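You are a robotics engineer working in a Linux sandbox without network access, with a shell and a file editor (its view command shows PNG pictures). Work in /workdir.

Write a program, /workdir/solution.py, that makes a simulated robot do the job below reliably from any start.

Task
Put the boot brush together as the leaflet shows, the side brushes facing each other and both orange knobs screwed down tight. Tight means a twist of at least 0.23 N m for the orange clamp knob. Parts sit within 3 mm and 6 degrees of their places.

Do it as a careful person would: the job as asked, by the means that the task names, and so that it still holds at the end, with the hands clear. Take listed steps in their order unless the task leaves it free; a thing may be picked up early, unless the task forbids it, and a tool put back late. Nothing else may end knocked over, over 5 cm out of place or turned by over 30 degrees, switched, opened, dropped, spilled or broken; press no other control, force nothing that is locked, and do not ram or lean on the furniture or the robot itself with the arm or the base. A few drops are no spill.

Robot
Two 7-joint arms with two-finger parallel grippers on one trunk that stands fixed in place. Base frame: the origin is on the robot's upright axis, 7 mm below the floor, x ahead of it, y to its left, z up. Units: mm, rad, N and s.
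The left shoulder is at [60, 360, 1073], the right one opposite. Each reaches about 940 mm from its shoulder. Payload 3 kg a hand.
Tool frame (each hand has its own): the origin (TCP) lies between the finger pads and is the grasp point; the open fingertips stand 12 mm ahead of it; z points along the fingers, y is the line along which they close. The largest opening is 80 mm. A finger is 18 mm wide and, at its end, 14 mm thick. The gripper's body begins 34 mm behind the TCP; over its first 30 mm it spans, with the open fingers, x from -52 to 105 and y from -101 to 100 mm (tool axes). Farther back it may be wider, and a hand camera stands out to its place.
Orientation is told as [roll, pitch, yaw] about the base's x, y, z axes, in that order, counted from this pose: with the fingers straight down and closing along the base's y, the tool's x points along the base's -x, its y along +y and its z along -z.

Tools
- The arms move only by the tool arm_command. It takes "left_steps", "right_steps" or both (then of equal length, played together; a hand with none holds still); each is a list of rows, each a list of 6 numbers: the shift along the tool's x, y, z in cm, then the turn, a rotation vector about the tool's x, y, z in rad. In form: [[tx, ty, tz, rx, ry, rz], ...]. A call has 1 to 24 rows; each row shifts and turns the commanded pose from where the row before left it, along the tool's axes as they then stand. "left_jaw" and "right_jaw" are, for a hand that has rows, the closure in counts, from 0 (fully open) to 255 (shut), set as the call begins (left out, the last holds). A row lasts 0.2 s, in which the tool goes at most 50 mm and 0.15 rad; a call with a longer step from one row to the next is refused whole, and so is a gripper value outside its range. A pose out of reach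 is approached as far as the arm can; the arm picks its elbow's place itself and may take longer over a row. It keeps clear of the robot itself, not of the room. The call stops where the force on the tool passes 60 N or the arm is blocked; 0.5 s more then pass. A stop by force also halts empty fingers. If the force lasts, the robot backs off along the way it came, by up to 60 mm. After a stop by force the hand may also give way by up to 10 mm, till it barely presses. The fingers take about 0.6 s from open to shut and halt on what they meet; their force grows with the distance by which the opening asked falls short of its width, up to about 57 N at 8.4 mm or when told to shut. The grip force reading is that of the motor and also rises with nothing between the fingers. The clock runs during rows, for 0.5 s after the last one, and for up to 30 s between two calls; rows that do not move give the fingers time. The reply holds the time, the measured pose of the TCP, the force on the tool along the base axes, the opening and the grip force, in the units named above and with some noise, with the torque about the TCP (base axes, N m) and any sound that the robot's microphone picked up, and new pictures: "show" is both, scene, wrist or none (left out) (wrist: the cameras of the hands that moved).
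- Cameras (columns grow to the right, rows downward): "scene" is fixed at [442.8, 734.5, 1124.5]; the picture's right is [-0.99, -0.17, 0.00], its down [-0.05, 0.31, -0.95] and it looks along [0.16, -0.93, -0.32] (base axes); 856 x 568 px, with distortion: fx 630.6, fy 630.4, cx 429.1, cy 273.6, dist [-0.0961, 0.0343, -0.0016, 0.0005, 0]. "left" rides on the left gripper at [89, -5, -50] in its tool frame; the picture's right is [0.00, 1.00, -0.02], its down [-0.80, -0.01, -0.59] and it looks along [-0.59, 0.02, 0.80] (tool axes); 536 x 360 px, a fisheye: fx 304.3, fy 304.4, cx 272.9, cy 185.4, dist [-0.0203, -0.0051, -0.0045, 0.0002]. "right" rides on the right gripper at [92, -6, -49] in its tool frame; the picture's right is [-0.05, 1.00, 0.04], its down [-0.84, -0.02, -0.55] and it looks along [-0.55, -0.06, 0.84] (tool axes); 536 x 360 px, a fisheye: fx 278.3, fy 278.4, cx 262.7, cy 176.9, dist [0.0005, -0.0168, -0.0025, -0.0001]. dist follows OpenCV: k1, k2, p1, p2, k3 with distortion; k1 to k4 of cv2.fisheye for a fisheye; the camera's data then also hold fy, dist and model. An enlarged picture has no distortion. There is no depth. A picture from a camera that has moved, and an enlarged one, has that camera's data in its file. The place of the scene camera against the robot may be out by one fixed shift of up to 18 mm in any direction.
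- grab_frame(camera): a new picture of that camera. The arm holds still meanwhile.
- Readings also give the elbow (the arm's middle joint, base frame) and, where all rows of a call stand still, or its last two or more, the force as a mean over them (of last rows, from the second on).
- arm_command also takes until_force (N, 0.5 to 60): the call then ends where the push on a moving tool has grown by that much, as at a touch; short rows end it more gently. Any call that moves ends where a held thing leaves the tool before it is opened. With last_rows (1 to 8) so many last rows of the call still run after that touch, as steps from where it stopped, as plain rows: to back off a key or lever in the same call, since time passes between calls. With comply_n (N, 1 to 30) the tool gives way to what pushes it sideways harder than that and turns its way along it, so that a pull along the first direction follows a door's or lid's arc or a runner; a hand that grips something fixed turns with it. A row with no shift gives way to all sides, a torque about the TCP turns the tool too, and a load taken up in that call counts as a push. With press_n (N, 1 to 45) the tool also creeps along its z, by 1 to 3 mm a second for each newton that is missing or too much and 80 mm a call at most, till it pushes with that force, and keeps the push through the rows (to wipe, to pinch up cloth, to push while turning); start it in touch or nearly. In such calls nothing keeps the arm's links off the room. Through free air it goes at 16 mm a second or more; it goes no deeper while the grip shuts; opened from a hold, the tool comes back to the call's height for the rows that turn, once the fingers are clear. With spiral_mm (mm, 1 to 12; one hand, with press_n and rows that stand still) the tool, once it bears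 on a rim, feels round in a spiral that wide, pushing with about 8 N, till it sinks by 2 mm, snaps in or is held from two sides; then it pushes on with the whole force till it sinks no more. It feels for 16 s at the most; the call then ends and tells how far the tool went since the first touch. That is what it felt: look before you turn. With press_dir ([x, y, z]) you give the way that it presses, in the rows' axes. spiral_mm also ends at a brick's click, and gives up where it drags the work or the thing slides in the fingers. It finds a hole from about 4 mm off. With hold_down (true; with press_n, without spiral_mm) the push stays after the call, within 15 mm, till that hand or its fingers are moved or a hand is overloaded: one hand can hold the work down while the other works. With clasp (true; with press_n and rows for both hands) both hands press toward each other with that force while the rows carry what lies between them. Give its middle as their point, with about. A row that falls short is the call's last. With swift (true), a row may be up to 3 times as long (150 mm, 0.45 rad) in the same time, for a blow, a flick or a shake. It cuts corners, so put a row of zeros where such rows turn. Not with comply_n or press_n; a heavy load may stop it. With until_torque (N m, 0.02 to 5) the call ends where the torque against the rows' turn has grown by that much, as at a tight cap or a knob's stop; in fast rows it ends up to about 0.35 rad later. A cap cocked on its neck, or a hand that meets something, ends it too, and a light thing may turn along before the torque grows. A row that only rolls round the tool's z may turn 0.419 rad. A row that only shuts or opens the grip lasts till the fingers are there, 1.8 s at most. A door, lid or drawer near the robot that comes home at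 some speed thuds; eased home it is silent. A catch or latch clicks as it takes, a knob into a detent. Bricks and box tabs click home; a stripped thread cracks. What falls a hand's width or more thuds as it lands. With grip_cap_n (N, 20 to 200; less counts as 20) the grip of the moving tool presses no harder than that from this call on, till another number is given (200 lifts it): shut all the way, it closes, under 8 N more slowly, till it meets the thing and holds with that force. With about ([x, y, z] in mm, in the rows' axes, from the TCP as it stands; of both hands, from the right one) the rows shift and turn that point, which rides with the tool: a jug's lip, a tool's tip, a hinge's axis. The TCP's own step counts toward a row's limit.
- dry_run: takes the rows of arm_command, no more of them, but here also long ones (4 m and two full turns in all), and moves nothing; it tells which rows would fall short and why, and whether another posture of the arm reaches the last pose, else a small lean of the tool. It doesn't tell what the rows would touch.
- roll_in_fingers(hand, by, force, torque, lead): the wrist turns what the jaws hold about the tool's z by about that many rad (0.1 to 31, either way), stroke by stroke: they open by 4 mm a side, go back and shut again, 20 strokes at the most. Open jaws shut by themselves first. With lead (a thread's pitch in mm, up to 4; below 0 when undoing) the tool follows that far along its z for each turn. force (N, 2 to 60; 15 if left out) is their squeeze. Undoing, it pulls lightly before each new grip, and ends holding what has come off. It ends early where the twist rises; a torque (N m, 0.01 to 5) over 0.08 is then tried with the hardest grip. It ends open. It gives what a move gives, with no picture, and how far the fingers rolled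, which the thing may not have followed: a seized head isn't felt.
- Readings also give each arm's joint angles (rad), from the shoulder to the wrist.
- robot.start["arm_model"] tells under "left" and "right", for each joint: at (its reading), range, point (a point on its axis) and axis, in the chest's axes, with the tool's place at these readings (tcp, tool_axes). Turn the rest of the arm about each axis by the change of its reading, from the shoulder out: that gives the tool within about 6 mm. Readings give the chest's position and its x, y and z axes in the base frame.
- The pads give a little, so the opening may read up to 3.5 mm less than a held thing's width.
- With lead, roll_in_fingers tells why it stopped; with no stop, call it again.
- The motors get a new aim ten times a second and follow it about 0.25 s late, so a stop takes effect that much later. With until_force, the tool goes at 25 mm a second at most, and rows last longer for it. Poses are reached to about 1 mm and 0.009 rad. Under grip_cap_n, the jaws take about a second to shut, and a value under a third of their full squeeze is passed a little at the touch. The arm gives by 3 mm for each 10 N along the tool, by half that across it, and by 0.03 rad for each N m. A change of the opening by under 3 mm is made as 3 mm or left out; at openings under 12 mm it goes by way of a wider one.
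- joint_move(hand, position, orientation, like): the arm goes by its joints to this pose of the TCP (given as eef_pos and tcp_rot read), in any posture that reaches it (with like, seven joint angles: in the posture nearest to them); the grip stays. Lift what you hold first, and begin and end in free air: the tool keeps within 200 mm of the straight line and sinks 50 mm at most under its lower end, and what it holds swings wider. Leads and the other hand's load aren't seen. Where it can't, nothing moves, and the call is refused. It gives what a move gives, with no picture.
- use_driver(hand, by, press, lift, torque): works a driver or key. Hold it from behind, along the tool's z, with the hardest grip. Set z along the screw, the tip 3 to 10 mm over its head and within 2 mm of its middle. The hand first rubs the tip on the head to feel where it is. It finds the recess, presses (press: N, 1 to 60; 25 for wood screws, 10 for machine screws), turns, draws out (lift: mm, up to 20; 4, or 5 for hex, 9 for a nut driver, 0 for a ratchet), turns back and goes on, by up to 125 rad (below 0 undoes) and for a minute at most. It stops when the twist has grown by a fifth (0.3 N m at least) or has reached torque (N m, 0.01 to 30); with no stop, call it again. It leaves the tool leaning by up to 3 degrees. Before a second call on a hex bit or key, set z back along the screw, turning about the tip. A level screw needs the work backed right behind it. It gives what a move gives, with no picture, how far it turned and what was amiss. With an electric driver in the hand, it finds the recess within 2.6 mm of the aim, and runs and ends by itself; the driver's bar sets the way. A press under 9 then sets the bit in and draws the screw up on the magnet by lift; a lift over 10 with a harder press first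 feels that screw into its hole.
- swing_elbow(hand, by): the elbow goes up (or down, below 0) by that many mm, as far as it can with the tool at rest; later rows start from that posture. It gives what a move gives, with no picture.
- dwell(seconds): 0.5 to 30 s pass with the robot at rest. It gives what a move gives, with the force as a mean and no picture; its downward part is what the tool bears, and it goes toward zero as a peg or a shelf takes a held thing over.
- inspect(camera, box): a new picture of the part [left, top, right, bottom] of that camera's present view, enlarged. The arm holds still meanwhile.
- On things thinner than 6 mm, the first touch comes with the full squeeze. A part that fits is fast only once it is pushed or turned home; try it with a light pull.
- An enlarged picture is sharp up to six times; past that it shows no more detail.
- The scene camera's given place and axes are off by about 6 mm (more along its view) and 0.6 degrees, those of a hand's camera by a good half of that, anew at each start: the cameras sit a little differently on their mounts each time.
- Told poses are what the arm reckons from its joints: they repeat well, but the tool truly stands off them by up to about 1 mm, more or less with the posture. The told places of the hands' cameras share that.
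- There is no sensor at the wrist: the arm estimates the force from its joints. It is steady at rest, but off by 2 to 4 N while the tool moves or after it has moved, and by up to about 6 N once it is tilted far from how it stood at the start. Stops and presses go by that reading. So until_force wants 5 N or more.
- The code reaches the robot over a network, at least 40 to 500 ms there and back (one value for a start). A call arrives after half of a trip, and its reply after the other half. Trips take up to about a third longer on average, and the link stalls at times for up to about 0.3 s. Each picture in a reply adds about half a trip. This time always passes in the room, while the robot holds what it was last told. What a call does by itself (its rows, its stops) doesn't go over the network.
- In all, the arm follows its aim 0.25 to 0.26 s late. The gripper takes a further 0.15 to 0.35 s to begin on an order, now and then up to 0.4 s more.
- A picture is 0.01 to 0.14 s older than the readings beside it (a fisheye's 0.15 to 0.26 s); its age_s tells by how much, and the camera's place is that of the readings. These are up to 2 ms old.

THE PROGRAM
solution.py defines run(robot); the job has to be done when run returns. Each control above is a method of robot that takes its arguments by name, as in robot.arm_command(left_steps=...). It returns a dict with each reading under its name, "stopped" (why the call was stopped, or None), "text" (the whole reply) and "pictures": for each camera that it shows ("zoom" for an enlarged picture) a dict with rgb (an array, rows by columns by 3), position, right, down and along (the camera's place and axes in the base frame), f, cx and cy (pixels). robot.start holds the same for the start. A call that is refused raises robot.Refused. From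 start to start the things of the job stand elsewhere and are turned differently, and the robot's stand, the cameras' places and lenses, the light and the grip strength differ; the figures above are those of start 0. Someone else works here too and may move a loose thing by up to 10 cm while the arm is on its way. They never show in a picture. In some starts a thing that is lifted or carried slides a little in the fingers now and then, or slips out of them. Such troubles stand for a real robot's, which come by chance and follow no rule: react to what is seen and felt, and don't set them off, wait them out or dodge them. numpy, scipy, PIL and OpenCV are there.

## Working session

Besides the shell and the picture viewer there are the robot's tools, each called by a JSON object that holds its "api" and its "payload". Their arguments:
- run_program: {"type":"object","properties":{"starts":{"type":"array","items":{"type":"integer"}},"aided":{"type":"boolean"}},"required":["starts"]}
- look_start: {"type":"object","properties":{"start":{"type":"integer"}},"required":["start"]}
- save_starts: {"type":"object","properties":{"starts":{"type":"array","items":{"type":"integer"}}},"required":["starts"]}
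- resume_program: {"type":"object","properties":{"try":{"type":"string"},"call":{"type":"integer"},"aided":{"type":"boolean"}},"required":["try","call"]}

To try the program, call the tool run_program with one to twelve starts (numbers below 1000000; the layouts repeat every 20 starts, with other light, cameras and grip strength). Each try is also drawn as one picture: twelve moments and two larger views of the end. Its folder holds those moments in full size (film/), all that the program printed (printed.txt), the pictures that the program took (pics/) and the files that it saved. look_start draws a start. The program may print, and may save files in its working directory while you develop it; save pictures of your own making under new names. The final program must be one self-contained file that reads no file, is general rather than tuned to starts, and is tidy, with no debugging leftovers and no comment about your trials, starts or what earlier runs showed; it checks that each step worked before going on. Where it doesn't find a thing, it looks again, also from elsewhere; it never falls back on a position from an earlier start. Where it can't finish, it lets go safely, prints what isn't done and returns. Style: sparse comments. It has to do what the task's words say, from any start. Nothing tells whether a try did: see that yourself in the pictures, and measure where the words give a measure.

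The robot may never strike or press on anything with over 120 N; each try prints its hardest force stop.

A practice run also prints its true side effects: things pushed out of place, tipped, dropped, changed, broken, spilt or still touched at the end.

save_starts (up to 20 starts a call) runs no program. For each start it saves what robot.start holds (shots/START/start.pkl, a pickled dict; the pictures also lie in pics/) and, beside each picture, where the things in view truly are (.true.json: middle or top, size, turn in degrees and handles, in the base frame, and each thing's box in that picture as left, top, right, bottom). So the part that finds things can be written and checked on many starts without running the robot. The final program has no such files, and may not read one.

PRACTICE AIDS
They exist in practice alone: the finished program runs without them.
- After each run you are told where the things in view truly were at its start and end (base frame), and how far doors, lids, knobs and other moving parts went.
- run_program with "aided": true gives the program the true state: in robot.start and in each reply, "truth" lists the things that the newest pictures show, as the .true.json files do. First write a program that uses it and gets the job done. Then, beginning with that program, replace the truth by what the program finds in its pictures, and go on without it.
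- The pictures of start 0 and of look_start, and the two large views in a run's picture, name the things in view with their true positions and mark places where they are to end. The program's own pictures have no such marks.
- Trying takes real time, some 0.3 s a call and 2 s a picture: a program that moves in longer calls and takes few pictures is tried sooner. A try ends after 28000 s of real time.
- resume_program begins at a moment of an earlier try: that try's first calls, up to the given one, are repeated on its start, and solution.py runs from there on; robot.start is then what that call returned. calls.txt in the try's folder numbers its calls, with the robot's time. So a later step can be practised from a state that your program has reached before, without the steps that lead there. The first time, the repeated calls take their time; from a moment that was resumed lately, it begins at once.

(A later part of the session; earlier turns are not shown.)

View /workdir/tmp/a.png

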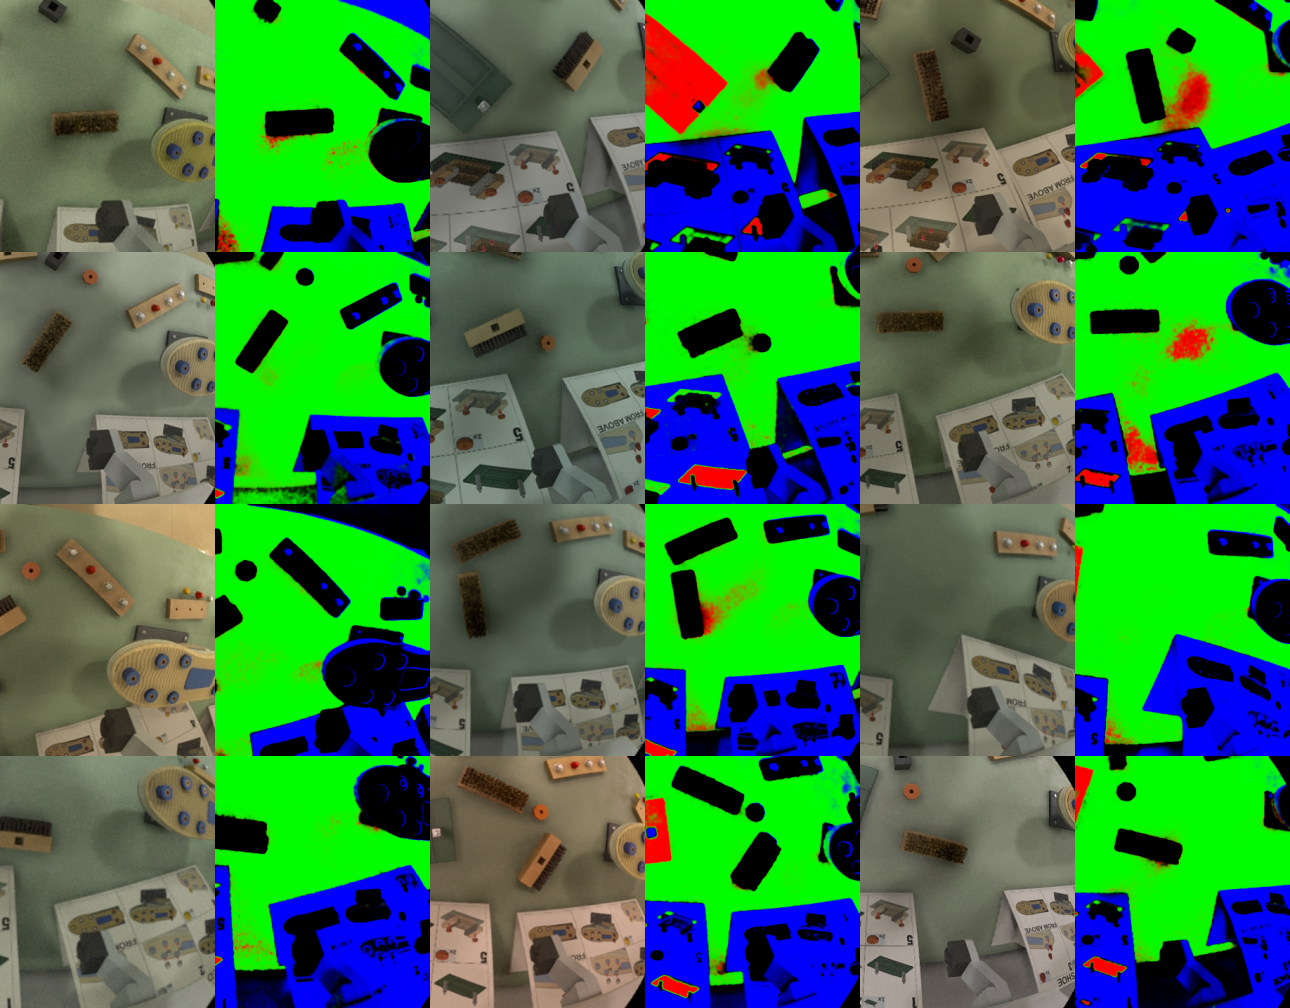

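```bash
cd /workdir && ls && cat build.sh && wc -l src/* && cat src/a_base.py src/b_shapes.py
```

```text
__pycache__
build.sh
dev.py
e1.py
e10.py
e11.py
e2.py
e3.py
e4.py
e5.py
e6.py
e7.py
e7h.py
e8.py
e9.py
fit1.py
fit2.py
fit3.py
fl.sh
geo.py
kn.py
lay.py
lg.sh
lib0.py
mont.py
off.py
pics
runs
sf.py
shots
solution.py
src
src_v1
start0
t1.py
t10.py
t11.py
t12.py
t13.py
t14.py
t2.py
t3.py
t4.py
t5.py
t6.py
t7.py
t8.py
t9.py
tmp
truth.py
#!/bin/bash
cd /workdir; cat src/[a-z]_*.py > solution.py
[ "$1" = dev ] && cat dev.py $2 >> solution.py
python3 -m py_compile solution.py
  104 src/a_base.py
  187 src/b_shapes.py
  231 src/c_vision.py
  235 src/d_colour.py
  106 src/e_arm.py
  283 src/f_bench.py
  194 src/g_plan.py
  329 src/h_job.py
 1669 total
"""Assembles the boot brush: tread brushes, risers, side brushes, then the two clamp knobs."""
import itertools

import cv2
import numpy as np
from scipy import ndimage
from scipy.optimize import least_squares
from scipy.spatial.transform import Rotation

UP = np.array([0.0, 0.0, 1.0])
DOWN = np.diag([-1.0, 1.0, -1.0])
FINGERTIP = 12.0


class Failed(Exception):
    """A step did not work; it may be tried again."""


# ---------------------------------------------------------------- geometry

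def norm(v):
    return float(np.linalg.norm(v))


def unit(v):
    return v / (np.linalg.norm(v, axis=-1, keepdims=True) + 1e-12)


def wrap(angle, period=2 * np.pi):
    return (angle + period / 2) % period - period / 2


def rot(vector):
    return cv2.Rodrigues(np.asarray(vector, float))[0]


def rotvec(matrix):
    return Rotation.from_matrix(matrix[:3, :3]).as_rotvec()


def frame(position=(0, 0, 0), axes=np.eye(3)):
    pose = np.eye(4)
    pose[:3, :3], pose[:3, 3] = axes, position
    return pose


def flat(x, y, z, yaw=0.0):
    return frame((x, y, z), rot(UP * yaw))


def inverse(pose):
    return frame(-pose[:3, :3].T @ pose[:3, 3], pose[:3, :3].T)


def apply(pose, points):
    return np.asarray(points, float) @ pose[:3, :3].T + pose[:3, 3]


def raised(pose, height):
    return frame(UP * height) @ pose


def at_height(pose, z):
    return raised(pose, z - pose[2, 3])


def nudge(step):
    return frame(step[:3], rot(step[3:6]))


def yaw_of(pose):
    return np.arctan2(pose[1, 0], pose[0, 0])


def tilt_of(pose):
    return np.arccos(np.clip(pose[2, 2], -1, 1))


def swing(start, end):
    """The shortest turn from one direction to another, as a rotation vector."""
    axis = np.cross(start, end)
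    return unit(axis) * np.arctan2(norm(axis), start @ end)


def tool_pose(position, yaw=0.0, pitch=0.0, roll=0.0):
    return frame(position, Rotation.from_euler("xyz", [roll, pitch, yaw]).as_matrix() @ DOWN)


def lean_and_yaw(pose):
    """Splits a tool's orientation into its lean from straight down and its turn about itself."""
    lean = swing(-UP, pose[:3, 2])
    return lean, yaw_of(rot(-lean) @ pose[:3, :3] @ DOWN)


def lean_of(pose):
    return np.pi - tilt_of(pose)


def backed_off(pose, height):
    """The tool's pose drawn up by that height in the plane of its pads."""
    way = UP - pose[2, 1] * pose[:3, 1]
    return frame(way * height / way[2]) @ pose


# ---------------------------------------------------------------- shapes

class Solid:
    """An upright prism with rounded edges, or a hole of that shape."""

    def __init__(self, material, size, foot=0.0, centre=(0, 0), bevel=0.0, corners=4, fuzz=0.5):
        self.material, self.bevel, self.fuzz = material, bevel, fuzz
        self.hollow = hollow = material == "hole"
        half = np.array(size[:2]) / 2
        self.low, self.high = np.r_[centre - half, foot], np.r_[centre + half, foot + size[2]]
        half = half + (bevel if hollow else -bevel)
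        if corners == 4:
            ring = np.array([[1, 1], [-1, 1], [-1, -1], [1, -1]]) * half
        else:
            angles = np.arange(corners) * 2 * np.pi / corners
            ring = np.c_[np.cos(angles), np.sin(angles)] * half
        ring = np.c_[(ring[::-1] if hollow else ring) + centre, np.zeros(corners)]
        bottom, top = ring + UP * (foot + bevel), ring + UP * (self.high[2] - bevel)
        self.corners = np.r_[bottom, top]
        sides = unit(np.cross(ring - np.roll(ring, 1, axis=0), UP))
        self.faces = np.r_[[UP, -UP], sides]
        lines = []
        for i in range(corners):
            lines += [(top[i - 1], top[i], sides[i], UP), (bottom[i - 1], bottom[i], sides[i], -UP)]
            if not hollow:
                lines.append((bottom[i - 1], top[i - 1], sides[i], sides[i - 1]))
        # One row a sample: point, direction and the normals of the two faces that meet there.
        self.edges = np.array([(a + (b - a) * t, unit(b - a), m, n) for a, b, m, n in lines
                               for t in np.linspace(0, 1, int(norm(b - a) ** 0.65) + 2)[1:-1]])

    def riding(self, place):
        """A copy that rides loosely on the base, so that its edges tell nothing of the base's place."""
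        centre = apply(place, (self.low + self.high) / 2)[:2]
        rider = Solid(self.material, self.high - self.low, self.low[2] + place[2, 3], centre, fuzz=3)
        rider.edges = rider.edges[:0]
        return rider


def grid(low, high, spacing):
    axes = [np.linspace(a, b, int(np.ceil((b - a) / spacing)) + 1) for a, b in zip(low, high)]
    return np.stack(np.meshgrid(*axes, indexing="ij"), -1).reshape(-1, len(axes))


def shell(low, high, spacing):
    points = grid(low, high, spacing)
    return points[(np.isclose(points, low) | np.isclose(points, high)).any(1)]


# Proportions of the kit in mm; its true scale is measured at the base.
PLATE, RIM, SHOULDER, STUD = 12.0, 17.0, 84.5, 99.0
POST_X, POCKET_Y = 95.0, 33.0
SHAPES = {
    "base": [Solid("green", (240, 131.8, PLATE - 3), 3, bevel=1.5),
             Solid("green", (152, 123, RIM - PLATE), PLATE, fuzz=-0.1),
             Solid("hole", (142.3, 46.3, RIM - PLATE), PLATE, (0, POCKET_Y)),
             Solid("hole", (142.3, 46.3, RIM - PLATE), PLATE, (0, -POCKET_Y)),
             Solid("post", (13, 13, STUD - PLATE), PLATE, (POST_X, 0), fuzz=2.5),
             Solid("post", (13, 13, STUD - PLATE), PLATE, (-POST_X, 0), fuzz=2.5)],
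    "tread brush": [Solid("wood", (140, 44, 18), bevel=1.5), Solid("straw", (132, 38, 22), 18, fuzz=2.5)],
    "riser": [Solid("black", (30, 44, 43), bevel=1), Solid("hole", (14.8, 14.8, 43), bevel=1)],
    "side brush": [Solid("wood", (30, 120, 32), bevel=1.5), Solid("bristle", (26, 114, 28), 2, (28, 0)),
                   Solid("hole", (14.8, 14.8, 32), bevel=1)],
    "knob": [Solid("orange", (34, 34, 12), 5, corners=8), Solid("collar", (23, 23, 5), corners=12, fuzz=-0.1),
             Solid("hole", (8.8, 8.8, 17), corners=12)],
}
REVERSIBLE = ("riser", "side brush")


class Part:
    def __init__(self, kind, pose, scale, riders=()):
        self.kind, self.pose, self.scale, self.riders = kind, pose, scale, list(riders)
        self.solids = [s for s in SHAPES[kind] if not s.hollow] + self.riders
        self.faces = self.solids[0].faces
        self.low = np.min([s.low for s in self.solids], axis=0) * scale
        self.high = np.max([s.high for s in self.solids], axis=0) * scale

    def at(self, pose, scale=None):
        return Part(self.kind, pose, scale or self.scale, self.riders)

    @property
    def centre(self):
        return apply(self.pose, (self.low + self.high) / 2)

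    @property
    def top(self):
        """The normal, in the part's own axes, of the face that lies uppermost."""
        return self.faces[(self.faces @ self.pose[2, :3]).argmax()]

    @property
    def upright(self):
        return self.top[2] > 0.5

    def boxes(self, margin=0.0):
        return [(self.pose, s.low * self.scale - margin, s.high * self.scale + margin) for s in self.solids]

    def surface(self):
        return np.concatenate([apply(pose, shell(low, high, 8)) for pose, low, high in self.boxes()])

    def corners(self):
        return [apply(self.pose, s.corners * self.scale) for s in self.solids]

    def extent(self, direction):
        return max((c @ direction).max() + s.bevel * self.scale for c, s in zip(self.corners(), self.solids))

    def resting(self, x, y, z):
        """The part with its middle over x, y and its lowest point at z."""
        return self.at(frame(np.array([x, y, z]) - [*self.centre[:2], -self.extent(-UP)]) @ self.pose)

    def posed(self, centre, axes):
        return self.at(frame(centre, axes) @ frame(-(self.low + self.high) / 2))

    def turned(self, vector):
        return self.posed(self.centre, rot(vector) @ self.pose[:3, :3])

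    def levelled(self, top=None):
        return self.turned(swing(self.pose[:3, :3] @ (self.top if top is None else top), UP))

    def lookalikes(self):
        """The poses that share this one's outline, each named the way up that is nearest to upright."""
        parts = [self, self.turned(self.pose[:3, 0] * np.pi / 2)] if self.kind == "riser" else [self]
        return [p.turned(p.pose[:3, 0] * np.pi) if p.kind in REVERSIBLE and p.pose[2, 2] < 0 else p for p in parts]


def hand_boxes(pose, width):
    """Fingertips, finger roots, body, camera and the housing opposite the camera."""
    w = width / 2
    limits = [((-9, w, -9), (9, w + 15, FINGERTIP)), ((-9, -w - 15, -9), (9, -w, FINGERTIP)),
              ((-10, w + 6, -19), (10, w + 21, -9)), ((-10, -w - 21, -19), (10, -w - 6, -9)),
              ((-11, w + 10, -35), (11, w + 27, -19)), ((-11, -w - 27, -35), (11, -w - 10, -19)),
              ((-24, -102, -60), (24, 102, -34)), ((-32, -103, -110), (32, 103, -60)),
              ((72, -22, -95), (116, 18, -50)), ((-55, -25, -95), (-24, 25, -48))]
    return [(pose, np.array(low, float), np.array(high, float)) for low, high in limits]


def first_hit(eye, points, box, margin=0.0):
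    """At what share of the way from the eye to each point the box begins; infinite where it is missed."""
    pose, low, high = box
    back = inverse(pose)
    origin = apply(back, eye)
    rays = apply(back, points) - origin + 1e-9
    a, b = (low - margin - origin) / rays, (high + margin - origin) / rays
    enter, leave = np.minimum(a, b).max(-1), np.maximum(a, b).min(-1)
    return np.where((enter < leave) & (enter > 0), enter, np.inf)


def screened(eye, points, boxes, margin):
    hidden = np.zeros(len(points), bool)
    for box in boxes:
        hidden |= first_hit(eye, points, box, margin) < 1
    return hidden


def box_distance(points, boxes):
    nearest = np.full(len(points), np.inf)
    for pose, low, high in boxes:
        local = apply(inverse(pose), points)
        beyond = np.maximum(low - local, local - high)
        distance = np.linalg.norm(np.maximum(beyond, 0), axis=1) + np.minimum(beyond.max(1), 0)
        nearest = np.minimum(nearest, distance)
    return nearest


def clearance(boxes, points):
    """The gap, up to 50 mm, between the points and boxes that share one pose."""
    local = apply(inverse(boxes[0][0]), points)
    low, high = np.min([box[1] for box in boxes], axis=0), np.max([box[2] for box in boxes], axis=0)
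    near = ((local > low - 50) & (local < high + 50)).all(1)
    return box_distance(points[near], boxes).min(initial=50.0)


# The wrist joint may stand anywhere on a circle behind the hand.
WRIST_BACK, WRIST_OUT, WRIST_RADIUS = 207.0, 88.0, 60.0


def hand_clearance(pose, width, points):
    x, y, z = apply(inverse(pose), points).T
    wrist = np.hypot(np.maximum(np.hypot(x, y) - WRIST_OUT, 0), z + WRIST_BACK) - WRIST_RADIUS
    return wrist.min(initial=clearance(hand_boxes(pose, width), points))


def hand_foot(pose, width):
    """The height of the lowest point of hand and wrist."""
    up = pose[2, :3]
    wrist = -WRIST_BACK * up[2] - WRIST_OUT * norm(up[:2]) - WRIST_RADIUS
    return pose[2, 3] + min(wrist, *(np.minimum(low * up, high * up).sum() for _, low, high in hand_boxes(pose, width)))
```

```bash
cd /workdir && cat src/c_vision.py src/d_colour.py
```

```text
# ---------------------------------------------------------------- measuring by edges

# The mix of red, green and blue that falls from a material to its surroundings.
EDGE_CONTRAST = {"green": (-0.5, -0.3, -0.2), "black": (-0.25, -0.55, -0.2), "hole": (0.4, 0.4, 0.2),
                 "wood": (1.0, -0.6, -0.4), "orange": (0.8, -0.9, 0.0)}


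class View:
    """One picture of a hand's camera."""

    def __init__(self, picture, arm):
        self.lens, self.arm, self.width = picture, arm, arm.width
        self.rgb = np.asarray(picture["rgb"], np.float32)
        self.smooth = cv2.GaussianBlur(self.rgb, (0, 0), 0.6)
        u, _, v = np.linalg.svd(np.array([picture[k] for k in ("right", "down", "along")]).T)
        self.told = frame(picture["position"], u @ v)
        self.materials = None

    @property
    def camera(self):
        return self.told @ self.arm.camera_error

    @property
    def tool(self):
        return self.told @ inverse(self.arm.mount)

    @property
    def fingers(self):
        return hand_boxes(self.tool, self.width)[:7]

    def bend(self, angle):
        return angle * np.polyval([*self.lens["dist"][::-1], 1], angle ** 2)

    def pixels(self, points):
        """Fisheye projection of points in the camera's frame."""
        lens = self.lens
        radius = np.hypot(points[..., 0], points[..., 1]) + 1e-9
        gain = self.bend(np.minimum(np.arctan2(radius, points[..., 2]), 1.4)) / radius
        return points[..., :2] * gain[..., None] * [lens["f"], lens["fy"]] + [lens["cx"], lens["cy"]]

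    def project(self, points):
        return self.pixels(apply(inverse(self.camera), points))

    def rays(self):
        """The direction in which each pixel looks."""
        lens, angles = self.lens, np.linspace(0, 1.4, 100)
        rows, columns = np.indices(self.rgb.shape[:2])
        offset = np.dstack([(columns - lens["cx"]) / lens["f"], (rows - lens["cy"]) / lens["fy"]])
        angle = np.interp(np.linalg.norm(offset, axis=2, keepdims=True), self.bend(angles), angles)
        return np.dstack([unit(offset) * np.sin(angle), np.cos(angle)]) @ self.camera[:3, :3].T

    def covers(self, pixels):
        size = np.array(self.rgb.shape[1::-1])
        inside = ((pixels > 3) & (pixels < size - 4)).all(-1)
        return inside & (np.linalg.norm(pixels - size / 2, axis=-1) < self.lens["f"])

    def shows(self, points, boxes=()):
        inside = self.covers(self.project(points))
        inside[inside] = ~screened(self.camera[:3, 3], points[inside], [*self.fingers, *boxes], 1.5)
        return inside


def sample(image, pixels):
    pixels = np.asarray(pixels, np.float32)
    return cv2.remap(image, pixels[..., 0], pixels[..., 1], cv2.INTER_LINEAR, borderMode=cv2.BORDER_REPLICATE)


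class Outline:
    """A part's expected outline in a view, with the edge strength across it at each sample."""

    def __init__(self, part, view, reach, others):
        self.view = view
        eye = apply(inverse(part.pose), view.camera[:3, 3]) / part.scale
        found = []
        for solid in SHAPES[part.kind]:
            if solid.material not in EDGE_CONTRAST:
                continue
            point, along, first, second = solid.edges.transpose(1, 0, 2)
            sight = unit(eye - point)
            outward = unit(np.cross(along, sight))
            outward *= np.sign((outward * (first if solid.hollow else first + second)).sum(1))[:, None]
            point = point + outward * solid.bevel
            own = [(np.eye(4), s.low - s.fuzz, s.high + s.fuzz) for s in part.solids[1:]]
            facing = (sight * second).sum(1)
            keep = facing > 0.2 if solid.hollow else facing * (sight * first).sum(1) < 0
            keep &= ~screened(eye, point, own, 0)
            alike = [(np.eye(4), s.low, s.high) for s in part.solids if s is not solid and s.material == solid.material]
            keep &= ~screened(eye, point - 40 * sight, alike, 0.3)
            contrast = np.tile(EDGE_CONTRAST[solid.material], (len(point), 1))
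            found.append(np.stack([point, along, outward, contrast], 1)[keep])
        found = np.concatenate(found)
        found = found[view.shows(apply(part.pose, found[:, 0] * part.scale), others)]
        self.points, along, outward, contrast = found.transpose(1, 0, 2)
        if not len(found):
            return
        self.pixels, ahead, outside = (view.project(apply(part.pose, self.points * part.scale + 0.1 * d))
                                       for d in (0, along, outward))
        tangent = unit(ahead - self.pixels)
        normal = tangent[:, ::-1] * [1, -1]
        gain = ((outside - self.pixels) * normal).sum(1) * 10
        self.normal = normal * np.sign(gain)[:, None]
        span = np.ceil(reach * np.median(np.abs(gain))) + 3
        self.offsets = np.arange(-span, span + 0.1, 0.5)
        line = self.pixels[:, None] + self.offsets[:, None] * self.normal[:, None]
        colours = np.mean([sample(view.smooth, line + k * tangent[:, None]) for k in (-2, -1, 0, 1, 2)], axis=0)
        level = ndimage.uniform_filter1d(colours.mean(2), 17, axis=1) + 25
        slope = -2 * ndimage.gaussian_filter1d((colours * contrast[:, None]).sum(2), 1.2, axis=1, order=1)
        self.strength = slope / level
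        self.slope = slope

    def displacement(self, pose, scale, camera):
        pixels = self.view.pixels(apply(inverse(camera) @ pose, self.points * scale))
        return ((pixels - self.pixels) * self.normal).sum(1)

    def votes(self, displacements, blur):
        merit = np.tanh(np.maximum(self.strength, 0) / 0.06)
        merit = ndimage.gaussian_filter1d(merit * (self.slope >= ndimage.maximum_filter1d(self.slope, 5, axis=1)),
                                          2 * blur, axis=1, mode="constant")
        index = np.clip(np.rint((displacements - self.offsets[0]) * 2), 0, len(self.offsets) - 1).astype(int)
        return merit[np.arange(len(merit)), index].sum(-1)

    def lock(self):
        """Takes the strongest edge near each sample as its counterpart."""
        index = np.clip((self.slope * np.exp(-(self.offsets / 3) ** 2 / 2)).argmax(1), 2, len(self.offsets) - 3)
        rows = np.arange(len(index))
        index += np.argmax([self.slope[rows, index + k] for k in (-1, 0, 1)], axis=0) - 1
        a, b, c = (self.slope[rows, index + k] for k in (-1, 0, 1))
        self.seen = self.offsets[index] + np.clip(0.25 * (a - c) / np.minimum(a - 2 * b + c, -1e-9), -0.5, 0.5)
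        self.weight = np.clip((self.strength[rows, index] - 0.012) / 0.025, 0, 1) * (b >= np.maximum(a, c))

    def misfit(self, pose, scale, camera):
        return (self.displacement(pose, scale, camera) - self.seen) * self.weight

    def agreement(self, pose, scale, camera):
        return (np.abs(self.displacement(pose, scale, camera) - self.seen) < 1.2) & (self.weight > 0.3)


def robust(misfit):
    return np.sign(misfit) * np.sqrt(np.log1p((misfit / 0.5) ** 2))


class Fit:
    """Aligns a part with its edges in the views.

    spread gives how far it may shift along and turn about the given axes, and grow.
    """

    def __init__(self, part, views, spread, others=(), axes=np.eye(3)):
        self.part, self.views, self.others, self.axes = part, views, others, axes
        self.basis = np.diag([*spread, 0][:7])[np.nonzero(spread)]
        self.support, self.visible, self.outlines = 0.0, 0, []
        radius = norm(part.high - part.low) / 2
        reach = max(spread[:3]) + max(spread[3:]) * radius
        for share in (1.0, 0.3):
            if self.trace(reach * share):
                self.search(share)
        for _ in range(2):
            if not self.trace(0.5):
                return
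            self.polish()
        agree = np.concatenate([o.agreement(self.part.pose, self.part.scale, o.view.camera) for o in self.outlines])
        self.support, self.visible = agree.mean(), len(agree)

    def moved(self, x):
        pivot, step = frame(self.part.centre, self.axes), x @ self.basis
        return pivot @ nudge(step) @ inverse(pivot) @ self.part.pose, self.part.scale + step[6]

    def trace(self, reach):
        outlines = [Outline(self.part, view, reach, self.others) for view in self.views]
        self.outlines = [o for o in outlines if len(o.points) > 5]
        return self.outlines

    def search(self, share):
        size = len(self.basis)
        rates = [np.array([o.displacement(*self.moved(x * 0.01), o.view.camera) * 100 for x in np.eye(size)])
                 for o in self.outlines]
        random, best = np.random.default_rng(0), np.zeros((1, size))
        for width, blur in ((1.0, 2.0), (0.3, 1.2), (0.1, 0.8)):
            trials = np.repeat(best, 2400 // len(best), axis=0)
            trials = np.r_[best, trials + random.uniform(-1, 1, trials.shape) * width * share]
            votes = sum(o.votes(trials @ rate, blur) for o, rate in zip(self.outlines, rates))
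            best = trials[np.argsort(-votes * (1 - 0.03 * (trials ** 2).sum(1)))[:20]]
        self.part = self.part.at(*self.moved(best[0]))

    def polish(self):
        def residuals(x):
            pose, scale = self.moved(x)
            return np.concatenate([robust(o.misfit(pose, scale, o.view.camera)) for o in self.outlines] + [2 * x])

        for outline in self.outlines:
            outline.lock()
        best = least_squares(residuals, np.zeros(len(self.basis)), max_nfev=12).x
        self.part = self.part.at(*self.moved(best))


def refit(part, views, near, far, others=(), axes=np.eye(3)):
    """The fit close to the expected pose, unless one farther off is clearly better."""
    near, far = (Fit(part, views, spread, others, axes) for spread in (near, far))
    return far if far.support > near.support + 0.15 and far.visible > 0.7 * near.visible else near


def best_fit(part, views, spread, others):
    return max((Fit(p, views, spread, others) for p in part.lookalikes()), key=lambda fit: fit.support)


def calibrate(base, outlines, views, rim=None):
    """Solves for the base's place and scale together with the errors of the cameras' mounts."""
    arms = list(dict.fromkeys(view.arm for view in views))
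    spread = np.r_[20, 20, 20, 0.1, 0.05, np.tile([3, 3, 4, 0.006, 0.006, 0.006], len(arms))]

    def adopt(x):
        x = x * spread
        for i, arm in enumerate(arms):
            arm.camera_error = nudge(x[5 + 6 * i:])
        return base.pose @ flat(*x[:4]), base.scale + x[4]

    def residuals(x, loss):
        pose, scale = adopt(x)
        touch = [] if rim is None else [10 * (pose[2, 3] + RIM * scale - rim)]
        return np.concatenate([loss(o.misfit(pose, scale, o.view.camera)) for o in outlines] + [x, touch])

    x = least_squares(residuals, np.zeros(len(spread)), args=(np.positive,), max_nfev=10).x
    for _ in range(3):
        x = least_squares(residuals, x, args=(robust,), max_nfev=15).x
        solved = Part("base", *adopt(x))
        outlines = [o for o in (Outline(solved, view, 0.5, ()) for view in views) if len(o.points) > 20]
        for outline in outlines:
            outline.lock()
    return solved


# ---------------------------------------------------------------- finding by colour

# Mean and spread of log(red / green), log(green) and log(blue / green), counted from the table's.
MATERIALS = {"table": ((0, 0, 0), (0.025, 0.3, 0.035)), "green": ((-0.16, -0.58, -0.05), (0.07, 0.22, 0.07)),
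             "black": ((0.08, -0.9, 0.13), (0.045, 0.4, 0.07)), "straw": ((0.35, -1.1, -0.36), (0.1, 0.35, 0.17)),
             "wood": ((0.33, -0.1, -0.22), (0.07, 0.3, 0.1)), "bristle": ((0.24, -1.1, 0), (0.1, 0.35, 0.11)),
             "orange": ((0.66, -0.3, -0.27), (0.13, 0.25, 0.2)), "paper": ((0.12, 0.27, 0.13), (0.04, 0.2, 0.07)),
             "other": ((0, 0, 0), (1, 1, 1))}
CHANNEL = {name: i for i, name in enumerate(MATERIALS)}
CHANNEL |= {"collar": CHANNEL["black"], "post": CHANNEL["green"]}
CELL = 4.0
AREA = np.stack(np.mgrid[220:1040:CELL, -620:620:CELL], -1)


def cell_of(points):
    index = np.rint((points[..., :2] - AREA[0, 0]) / CELL)
    return tuple(np.clip(index, 0, np.array(AREA.shape[:2]) - 1).astype(int).T)


def lifted(places, z):
    return np.c_[places.reshape(-1, 2), np.full(places.size // 2, z)]


def classify(view, bare, boxes):
    """Gives each pixel its likely materials; the commonest colour at the bare points is the table's."""
    logs = np.log(cv2.GaussianBlur(view.rgb, (0, 0), 1.3) + 6)
    tints = logs - logs[..., 1:2] * np.float32([1, 0, 1])
    bare = bare[view.shows(bare, boxes)]
    if len(bare) < 20:
        view.materials = np.zeros((*tints.shape[:2], len(MATERIALS)), np.float32)
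        return
    seen = sample(tints, view.project(bare[::len(bare) // 500 + 1])[None])[0]
    alike = np.exp(-(((seen[:, None] - seen) / MATERIALS["table"][1]) ** 2).sum(2) / 2)
    tints -= np.average(seen, axis=0, weights=alike[alike.sum(1).argmax()])
    odds = np.dstack([np.exp(-(((tints - mean) / spread) ** 2).sum(2) / 2) / spread.prod()
                      for mean, spread in np.float32(list(MATERIALS.values()))])
    view.materials = odds / (odds.sum(2, keepdims=True) + 1e-12)


def materials_at(view, points, boxes=()):
    found = np.zeros((len(points), len(MATERIALS)), np.float32)
    shown = view.shows(points, boxes)
    columns, rows = np.rint(view.project(points[shown])).astype(int).T
    found[shown] = view.materials[rows, columns]
    return found


class Plan:
    """Top-down maps of the materials that the views show at each height."""

    def __init__(self, views, boxes=()):
        self.views, self.boxes, self.levels = views, boxes, {}

    def level(self, z):
        z = round(z / 3) * 3
        if z not in self.levels:
            total = sum(materials_at(view, lifted(AREA, z), self.boxes) for view in self.views)
            self.levels[z] = (total / np.maximum(total.sum(1, keepdims=True), 1)).reshape(*AREA.shape[:2], -1)
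        return self.levels[z]

    def likeness(self, part):
        """For each cell, how well the colours match the part if its middle stood there."""
        half = int(norm(part.high - part.low) / 2 / CELL) + 4
        layers = sorted(((c[:, 2].max(), CHANNEL[s.material], c) for s, c in zip(part.solids, part.corners())
                         if s.material != "post"), key=lambda layer: layer[0])
        labels = np.zeros((2 * half + 1,) * 2, np.uint8)
        for label, (_, _, corners) in enumerate(layers, 1):
            outline = np.int32(((corners - part.centre)[:, 1::-1] / CELL + half) * 16)
            cv2.fillConvexPoly(labels, cv2.convexHull(outline), label, shift=4)
        gap = ndimage.distance_transform_edt(labels == 0)
        around = (gap > 1) & (gap < 3.5)
        score = 0
        for label, (top, channel, _) in enumerate(layers, 1):
            inside = labels == label
            kernel = (inside - 0.7 * around * inside.sum() / around.sum()) / (labels > 0).sum()
            score = score + cv2.filter2D(self.level(top)[..., channel], -1, kernel)
        return score

    def candidates(self, part, support, allowed, least=0.3):
        """Likely places of the part, resting as it does now at the given height, with their scores."""
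        turned = [part.at(flat(0, 0, 0, yaw) @ part.pose).resting(0, 0, support)
                  for yaw in np.linspace(0, 2 * np.pi, 48, endpoint=False)]
        scores = np.array([self.likeness(p) for p in turned]) * allowed
        best = scores.max(0)
        peaks = np.argwhere((best > least) & (best == ndimage.maximum_filter(best, 11)))
        found = [(best[i, j], turned[scores[:, i, j].argmax()].resting(*AREA[i, j], support)) for i, j in peaks]
        return sorted(found, key=lambda item: -item[0])[:6]


class Search:
    """Looks for a part in any pose, by the colours that the known things leave unexplained."""

    def __init__(self, part, views, known, table):
        self.part, self.views, self.table, self.random = part, views, table, np.random.default_rng(0)
        self.maps = [self.unexplained(view, known) for view in views]
        self.points, self.normals, self.channels = map(np.array, zip(*self.patches(part.posed((0, 0, 0), np.eye(3)))))
        self.normals *= 4 / np.abs(self.normals).sum()

    @staticmethod
    def patches(part):
        """Points on the surface, each with its normal scaled by its area, and its material."""
        spacing = np.prod(part.high - part.low) ** (1 / 3) / 4
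        for solid, (pose, low, high) in zip(part.solids, part.boxes()):
            size = (high - low) * ([1, 1, 1] if len(solid.faces) == 6 else [0.86, 0.86, 1])
            for normal in np.r_[np.eye(3), -np.eye(3)]:
                counts = np.where(normal, 1, np.ceil(size / spacing)).astype(int)
                cells = (np.argwhere(np.ones(counts)) + 0.5) / counts + (normal - 1) / 2
                points = apply(pose, (low + high) / 2 + cells * size)
                for point in points[box_distance(points + normal, part.boxes()) > 0]:
                    yield point, normal * size[normal == 0].prod() / len(points), CHANNEL[solid.material]

    @staticmethod
    def unexplained(view, known):
        """For each pixel, how much better each material would explain it, and how far off the known things are."""
        eye = view.camera[:3, 3]
        ends = eye + view.rays()
        depth = np.where(view.covers(view.project(ends)), np.inf, 0)
        expected = view.materials[..., CHANNEL["table"]]
        things = [(box, solid.material) for part in known for solid, box in zip(part.solids, part.boxes())]
        for box, material in things + [(box, "other") for box in view.fingers]:
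            distance = first_hit(eye, ends, box)
            expected = np.where(distance < depth, view.materials[..., CHANNEL[material]], expected)
            depth = np.minimum(depth, distance)
        return view.materials - np.maximum(expected, 0.25)[..., None], depth

    def merits(self, centres, axes):
        """Scores the poses, after raising those that reach into the table."""
        points = self.points @ axes.transpose(0, 2, 1)
        centres[:, 2] = np.maximum(centres[:, 2], self.table - points[..., 2].min(1))
        points += centres[:, None]
        normals = self.normals @ axes.transpose(0, 2, 1)
        total, seen = 0, 1
        for view, (gain, depth) in zip(self.views, self.maps):
            sight = view.camera[:3, 3] - points
            distance = np.linalg.norm(sight, axis=2)
            pixels = np.clip(np.rint(view.project(points)), 0, np.array(depth.shape[::-1]) - 1).astype(int)
            rows, columns = pixels[..., 1], pixels[..., 0]
            weight = np.maximum((normals * sight).sum(2), 0) / distance * (distance < depth[rows, columns] + 3)
            total, seen = total + (weight * gain[rows, columns, self.channels]).sum(1), seen + weight.sum(1)
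        return total / np.sqrt(seen * len(self.views))

    def merit(self, part):
        return self.merits(part.centre[None], part.pose[None, :3, :3])[0]

    def spots(self, places):
        """Where above these places the part's colours gather."""
        points = np.concatenate([lifted(places, self.table + z) for z in range(10, 125, 12)])
        total, seen = 0, 2
        for view, (gain, depth) in zip(self.views, self.maps):
            pixels = np.clip(np.rint(view.project(points)), 0, np.array(depth.shape[::-1]) - 1).astype(int)
            shown = np.linalg.norm(points - view.camera[:3, 3], axis=1) < depth[pixels[:, 1], pixels[:, 0]]
            gain = cv2.GaussianBlur(gain[..., np.unique(self.channels)].max(2), (0, 0), 3)
            total, seen = total + shown * gain[pixels[:, 1], pixels[:, 0]], seen + shown
        scores = total / seen
        for _ in range(5):
            spot = points[scores.argmax()]
            scores[np.linalg.norm(points - spot, axis=1) < 60] = -1
            yield spot

    def refine(self, spot):
        """The best pose near the spot, with its merit."""
        size = norm(self.part.high - self.part.low)
        centres = spot + self.random.normal(size=(3000, 3)) * [size / 7, size / 7, 8]
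        faces = self.part.faces[self.random.integers(len(self.part.faces), size=3000)]
        level = Rotation.from_euler("zyz", np.c_[-np.arctan2(faces[:, 1], faces[:, 0]), -np.arccos(faces[:, 2]),
                                                 self.random.uniform(0, 2 * np.pi, 3000)])
        tilts = self.random.normal(size=(3000, 3)) * self.random.choice([0, 0.4], size=(3000, 1))
        axes = (Rotation.from_rotvec(tilts) * level).as_matrix()
        keep = np.argsort(-self.merits(centres, axes))
        for count, width in ((40, 0.25), (40, 0.2), (24, 0.15), (16, 0.1), (8, 0.07), (4, 0.04), (2, 0.025)):
            centres, axes = (np.repeat(a[keep[:count]], 960 // count, axis=0) for a in (centres, axes))
            steps = self.random.normal(size=(960, 6)) * width
            steps[::960 // count] = 0
            centres, axes = centres + steps[:, :3] * size / 4, Rotation.from_rotvec(steps[:, 3:]).as_matrix() @ axes
            merits = self.merits(centres, axes)
            keep = merits.reshape(count, -1).argmax(1) + np.arange(0, 960, 960 // count)
            keep = keep[np.argsort(-merits[keep])]
        return merits[keep[0]], self.part.posed(centres[keep[0]], axes[keep[0]])


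class Room:
    """The table's outline, and the space taken by leaflets and other things that are not parts."""

    def __init__(self, views, table, parts):
        ground = Plan(views).level(table)
        bare = ndimage.binary_opening(ground[..., CHANNEL["table"]] > 0.7, iterations=3)
        labels, _ = ndimage.label(ndimage.binary_dilation(bare, iterations=6))
        bare &= labels == np.bincount(labels[bare]).argmax()
        self.bare = lifted(AREA[bare], table)
        self.top = self.hull(bare)
        beyond = self.hull(np.maximum.accumulate(bare, axis=0))
        paper = (ground[..., CHANNEL["paper"]] > 0.5) & (ground[..., CHANNEL["table"]] < 0.1)
        paper &= ndimage.binary_erosion(beyond, iterations=3) & (AREA[..., 0] > AREA[bare][:, 0].mean())
        behind = np.maximum.accumulate(ndimage.binary_opening(paper, np.ones((3, 5))), axis=0)
        self.top &= ~behind
        behind = ndimage.maximum_filter1d(behind, 7, axis=1)
        slope = np.c_[AREA[behind], table + 1.5 * CELL * np.cumsum(behind, axis=0)[behind]]
        self.obstacles = np.r_[slope[slope[:, 2] < table + 290][::2],
                               self.carve(views, table, parts, beyond, behind)]

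    def open_ground(self, table):
        """Places on the table that are not next to anything tall."""
        tall = np.zeros_like(self.top)
        tall[cell_of(self.obstacles[self.obstacles[:, 2] > table + 70])] = True
        return AREA[::2, ::2][(self.top & (ndimage.distance_transform_edt(~tall) * CELL > 30))[::2, ::2]]

    @staticmethod
    def hull(mask):
        corners = cv2.convexHull(np.int32(np.argwhere(mask)[:, ::-1]))
        return cv2.fillConvexPoly(np.zeros(mask.shape, np.uint8), corners, 1) > 0

    @staticmethod
    def carve(views, table, parts, tabletop, leaflets):
        """Points of what stands on the table, through which no view sees the table or a part."""
        heights = table + np.arange(6, 220, 2 * CELL)
        taken = np.repeat((tabletop & ~leaflets)[::2, ::2, None], len(heights), axis=2)
        cells = np.argwhere(taken)
        points = np.c_[AREA[::2, ::2][cells[:, 0], cells[:, 1]], heights[cells[:, 2]]]
        sightings = np.zeros(len(points))
        boxes = [box for part in parts for box in part.boxes(5)]
        for view in views:
            eye, found = view.camera[:3, 3], materials_at(view, points)
            ends = eye + (points - eye) * (eye[2] - table) / (eye[2] - points[:, 2:])
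            shown, on_table = found.sum(1) > 0.5, ~leaflets[cell_of(ends)]
            clear = found[:, [CHANNEL["table"], CHANNEL["green"]]].sum(1) > 0.5
            clear |= (found[:, CHANNEL["paper"]] > 0.5) & ~on_table | shown & ~tabletop[cell_of(ends)]
            clear[shown & ~clear] = screened(eye, ends[shown & ~clear], boxes, 0)
            cells, points, sightings = cells[~clear], points[~clear], (sightings + shown * on_table)[~clear]
        taken[:] = False
        taken[tuple(cells[sightings > (points[:, 2] > table + 40)].T)] = True
        labels, _ = ndimage.label(ndimage.binary_opening(taken, np.ones((2, 2, 2))))
        taken = np.isin(labels, labels[..., :3]) & (labels > 0)
        return points[(taken & ~ndimage.binary_erosion(taken))[tuple(cells.T)]]
```

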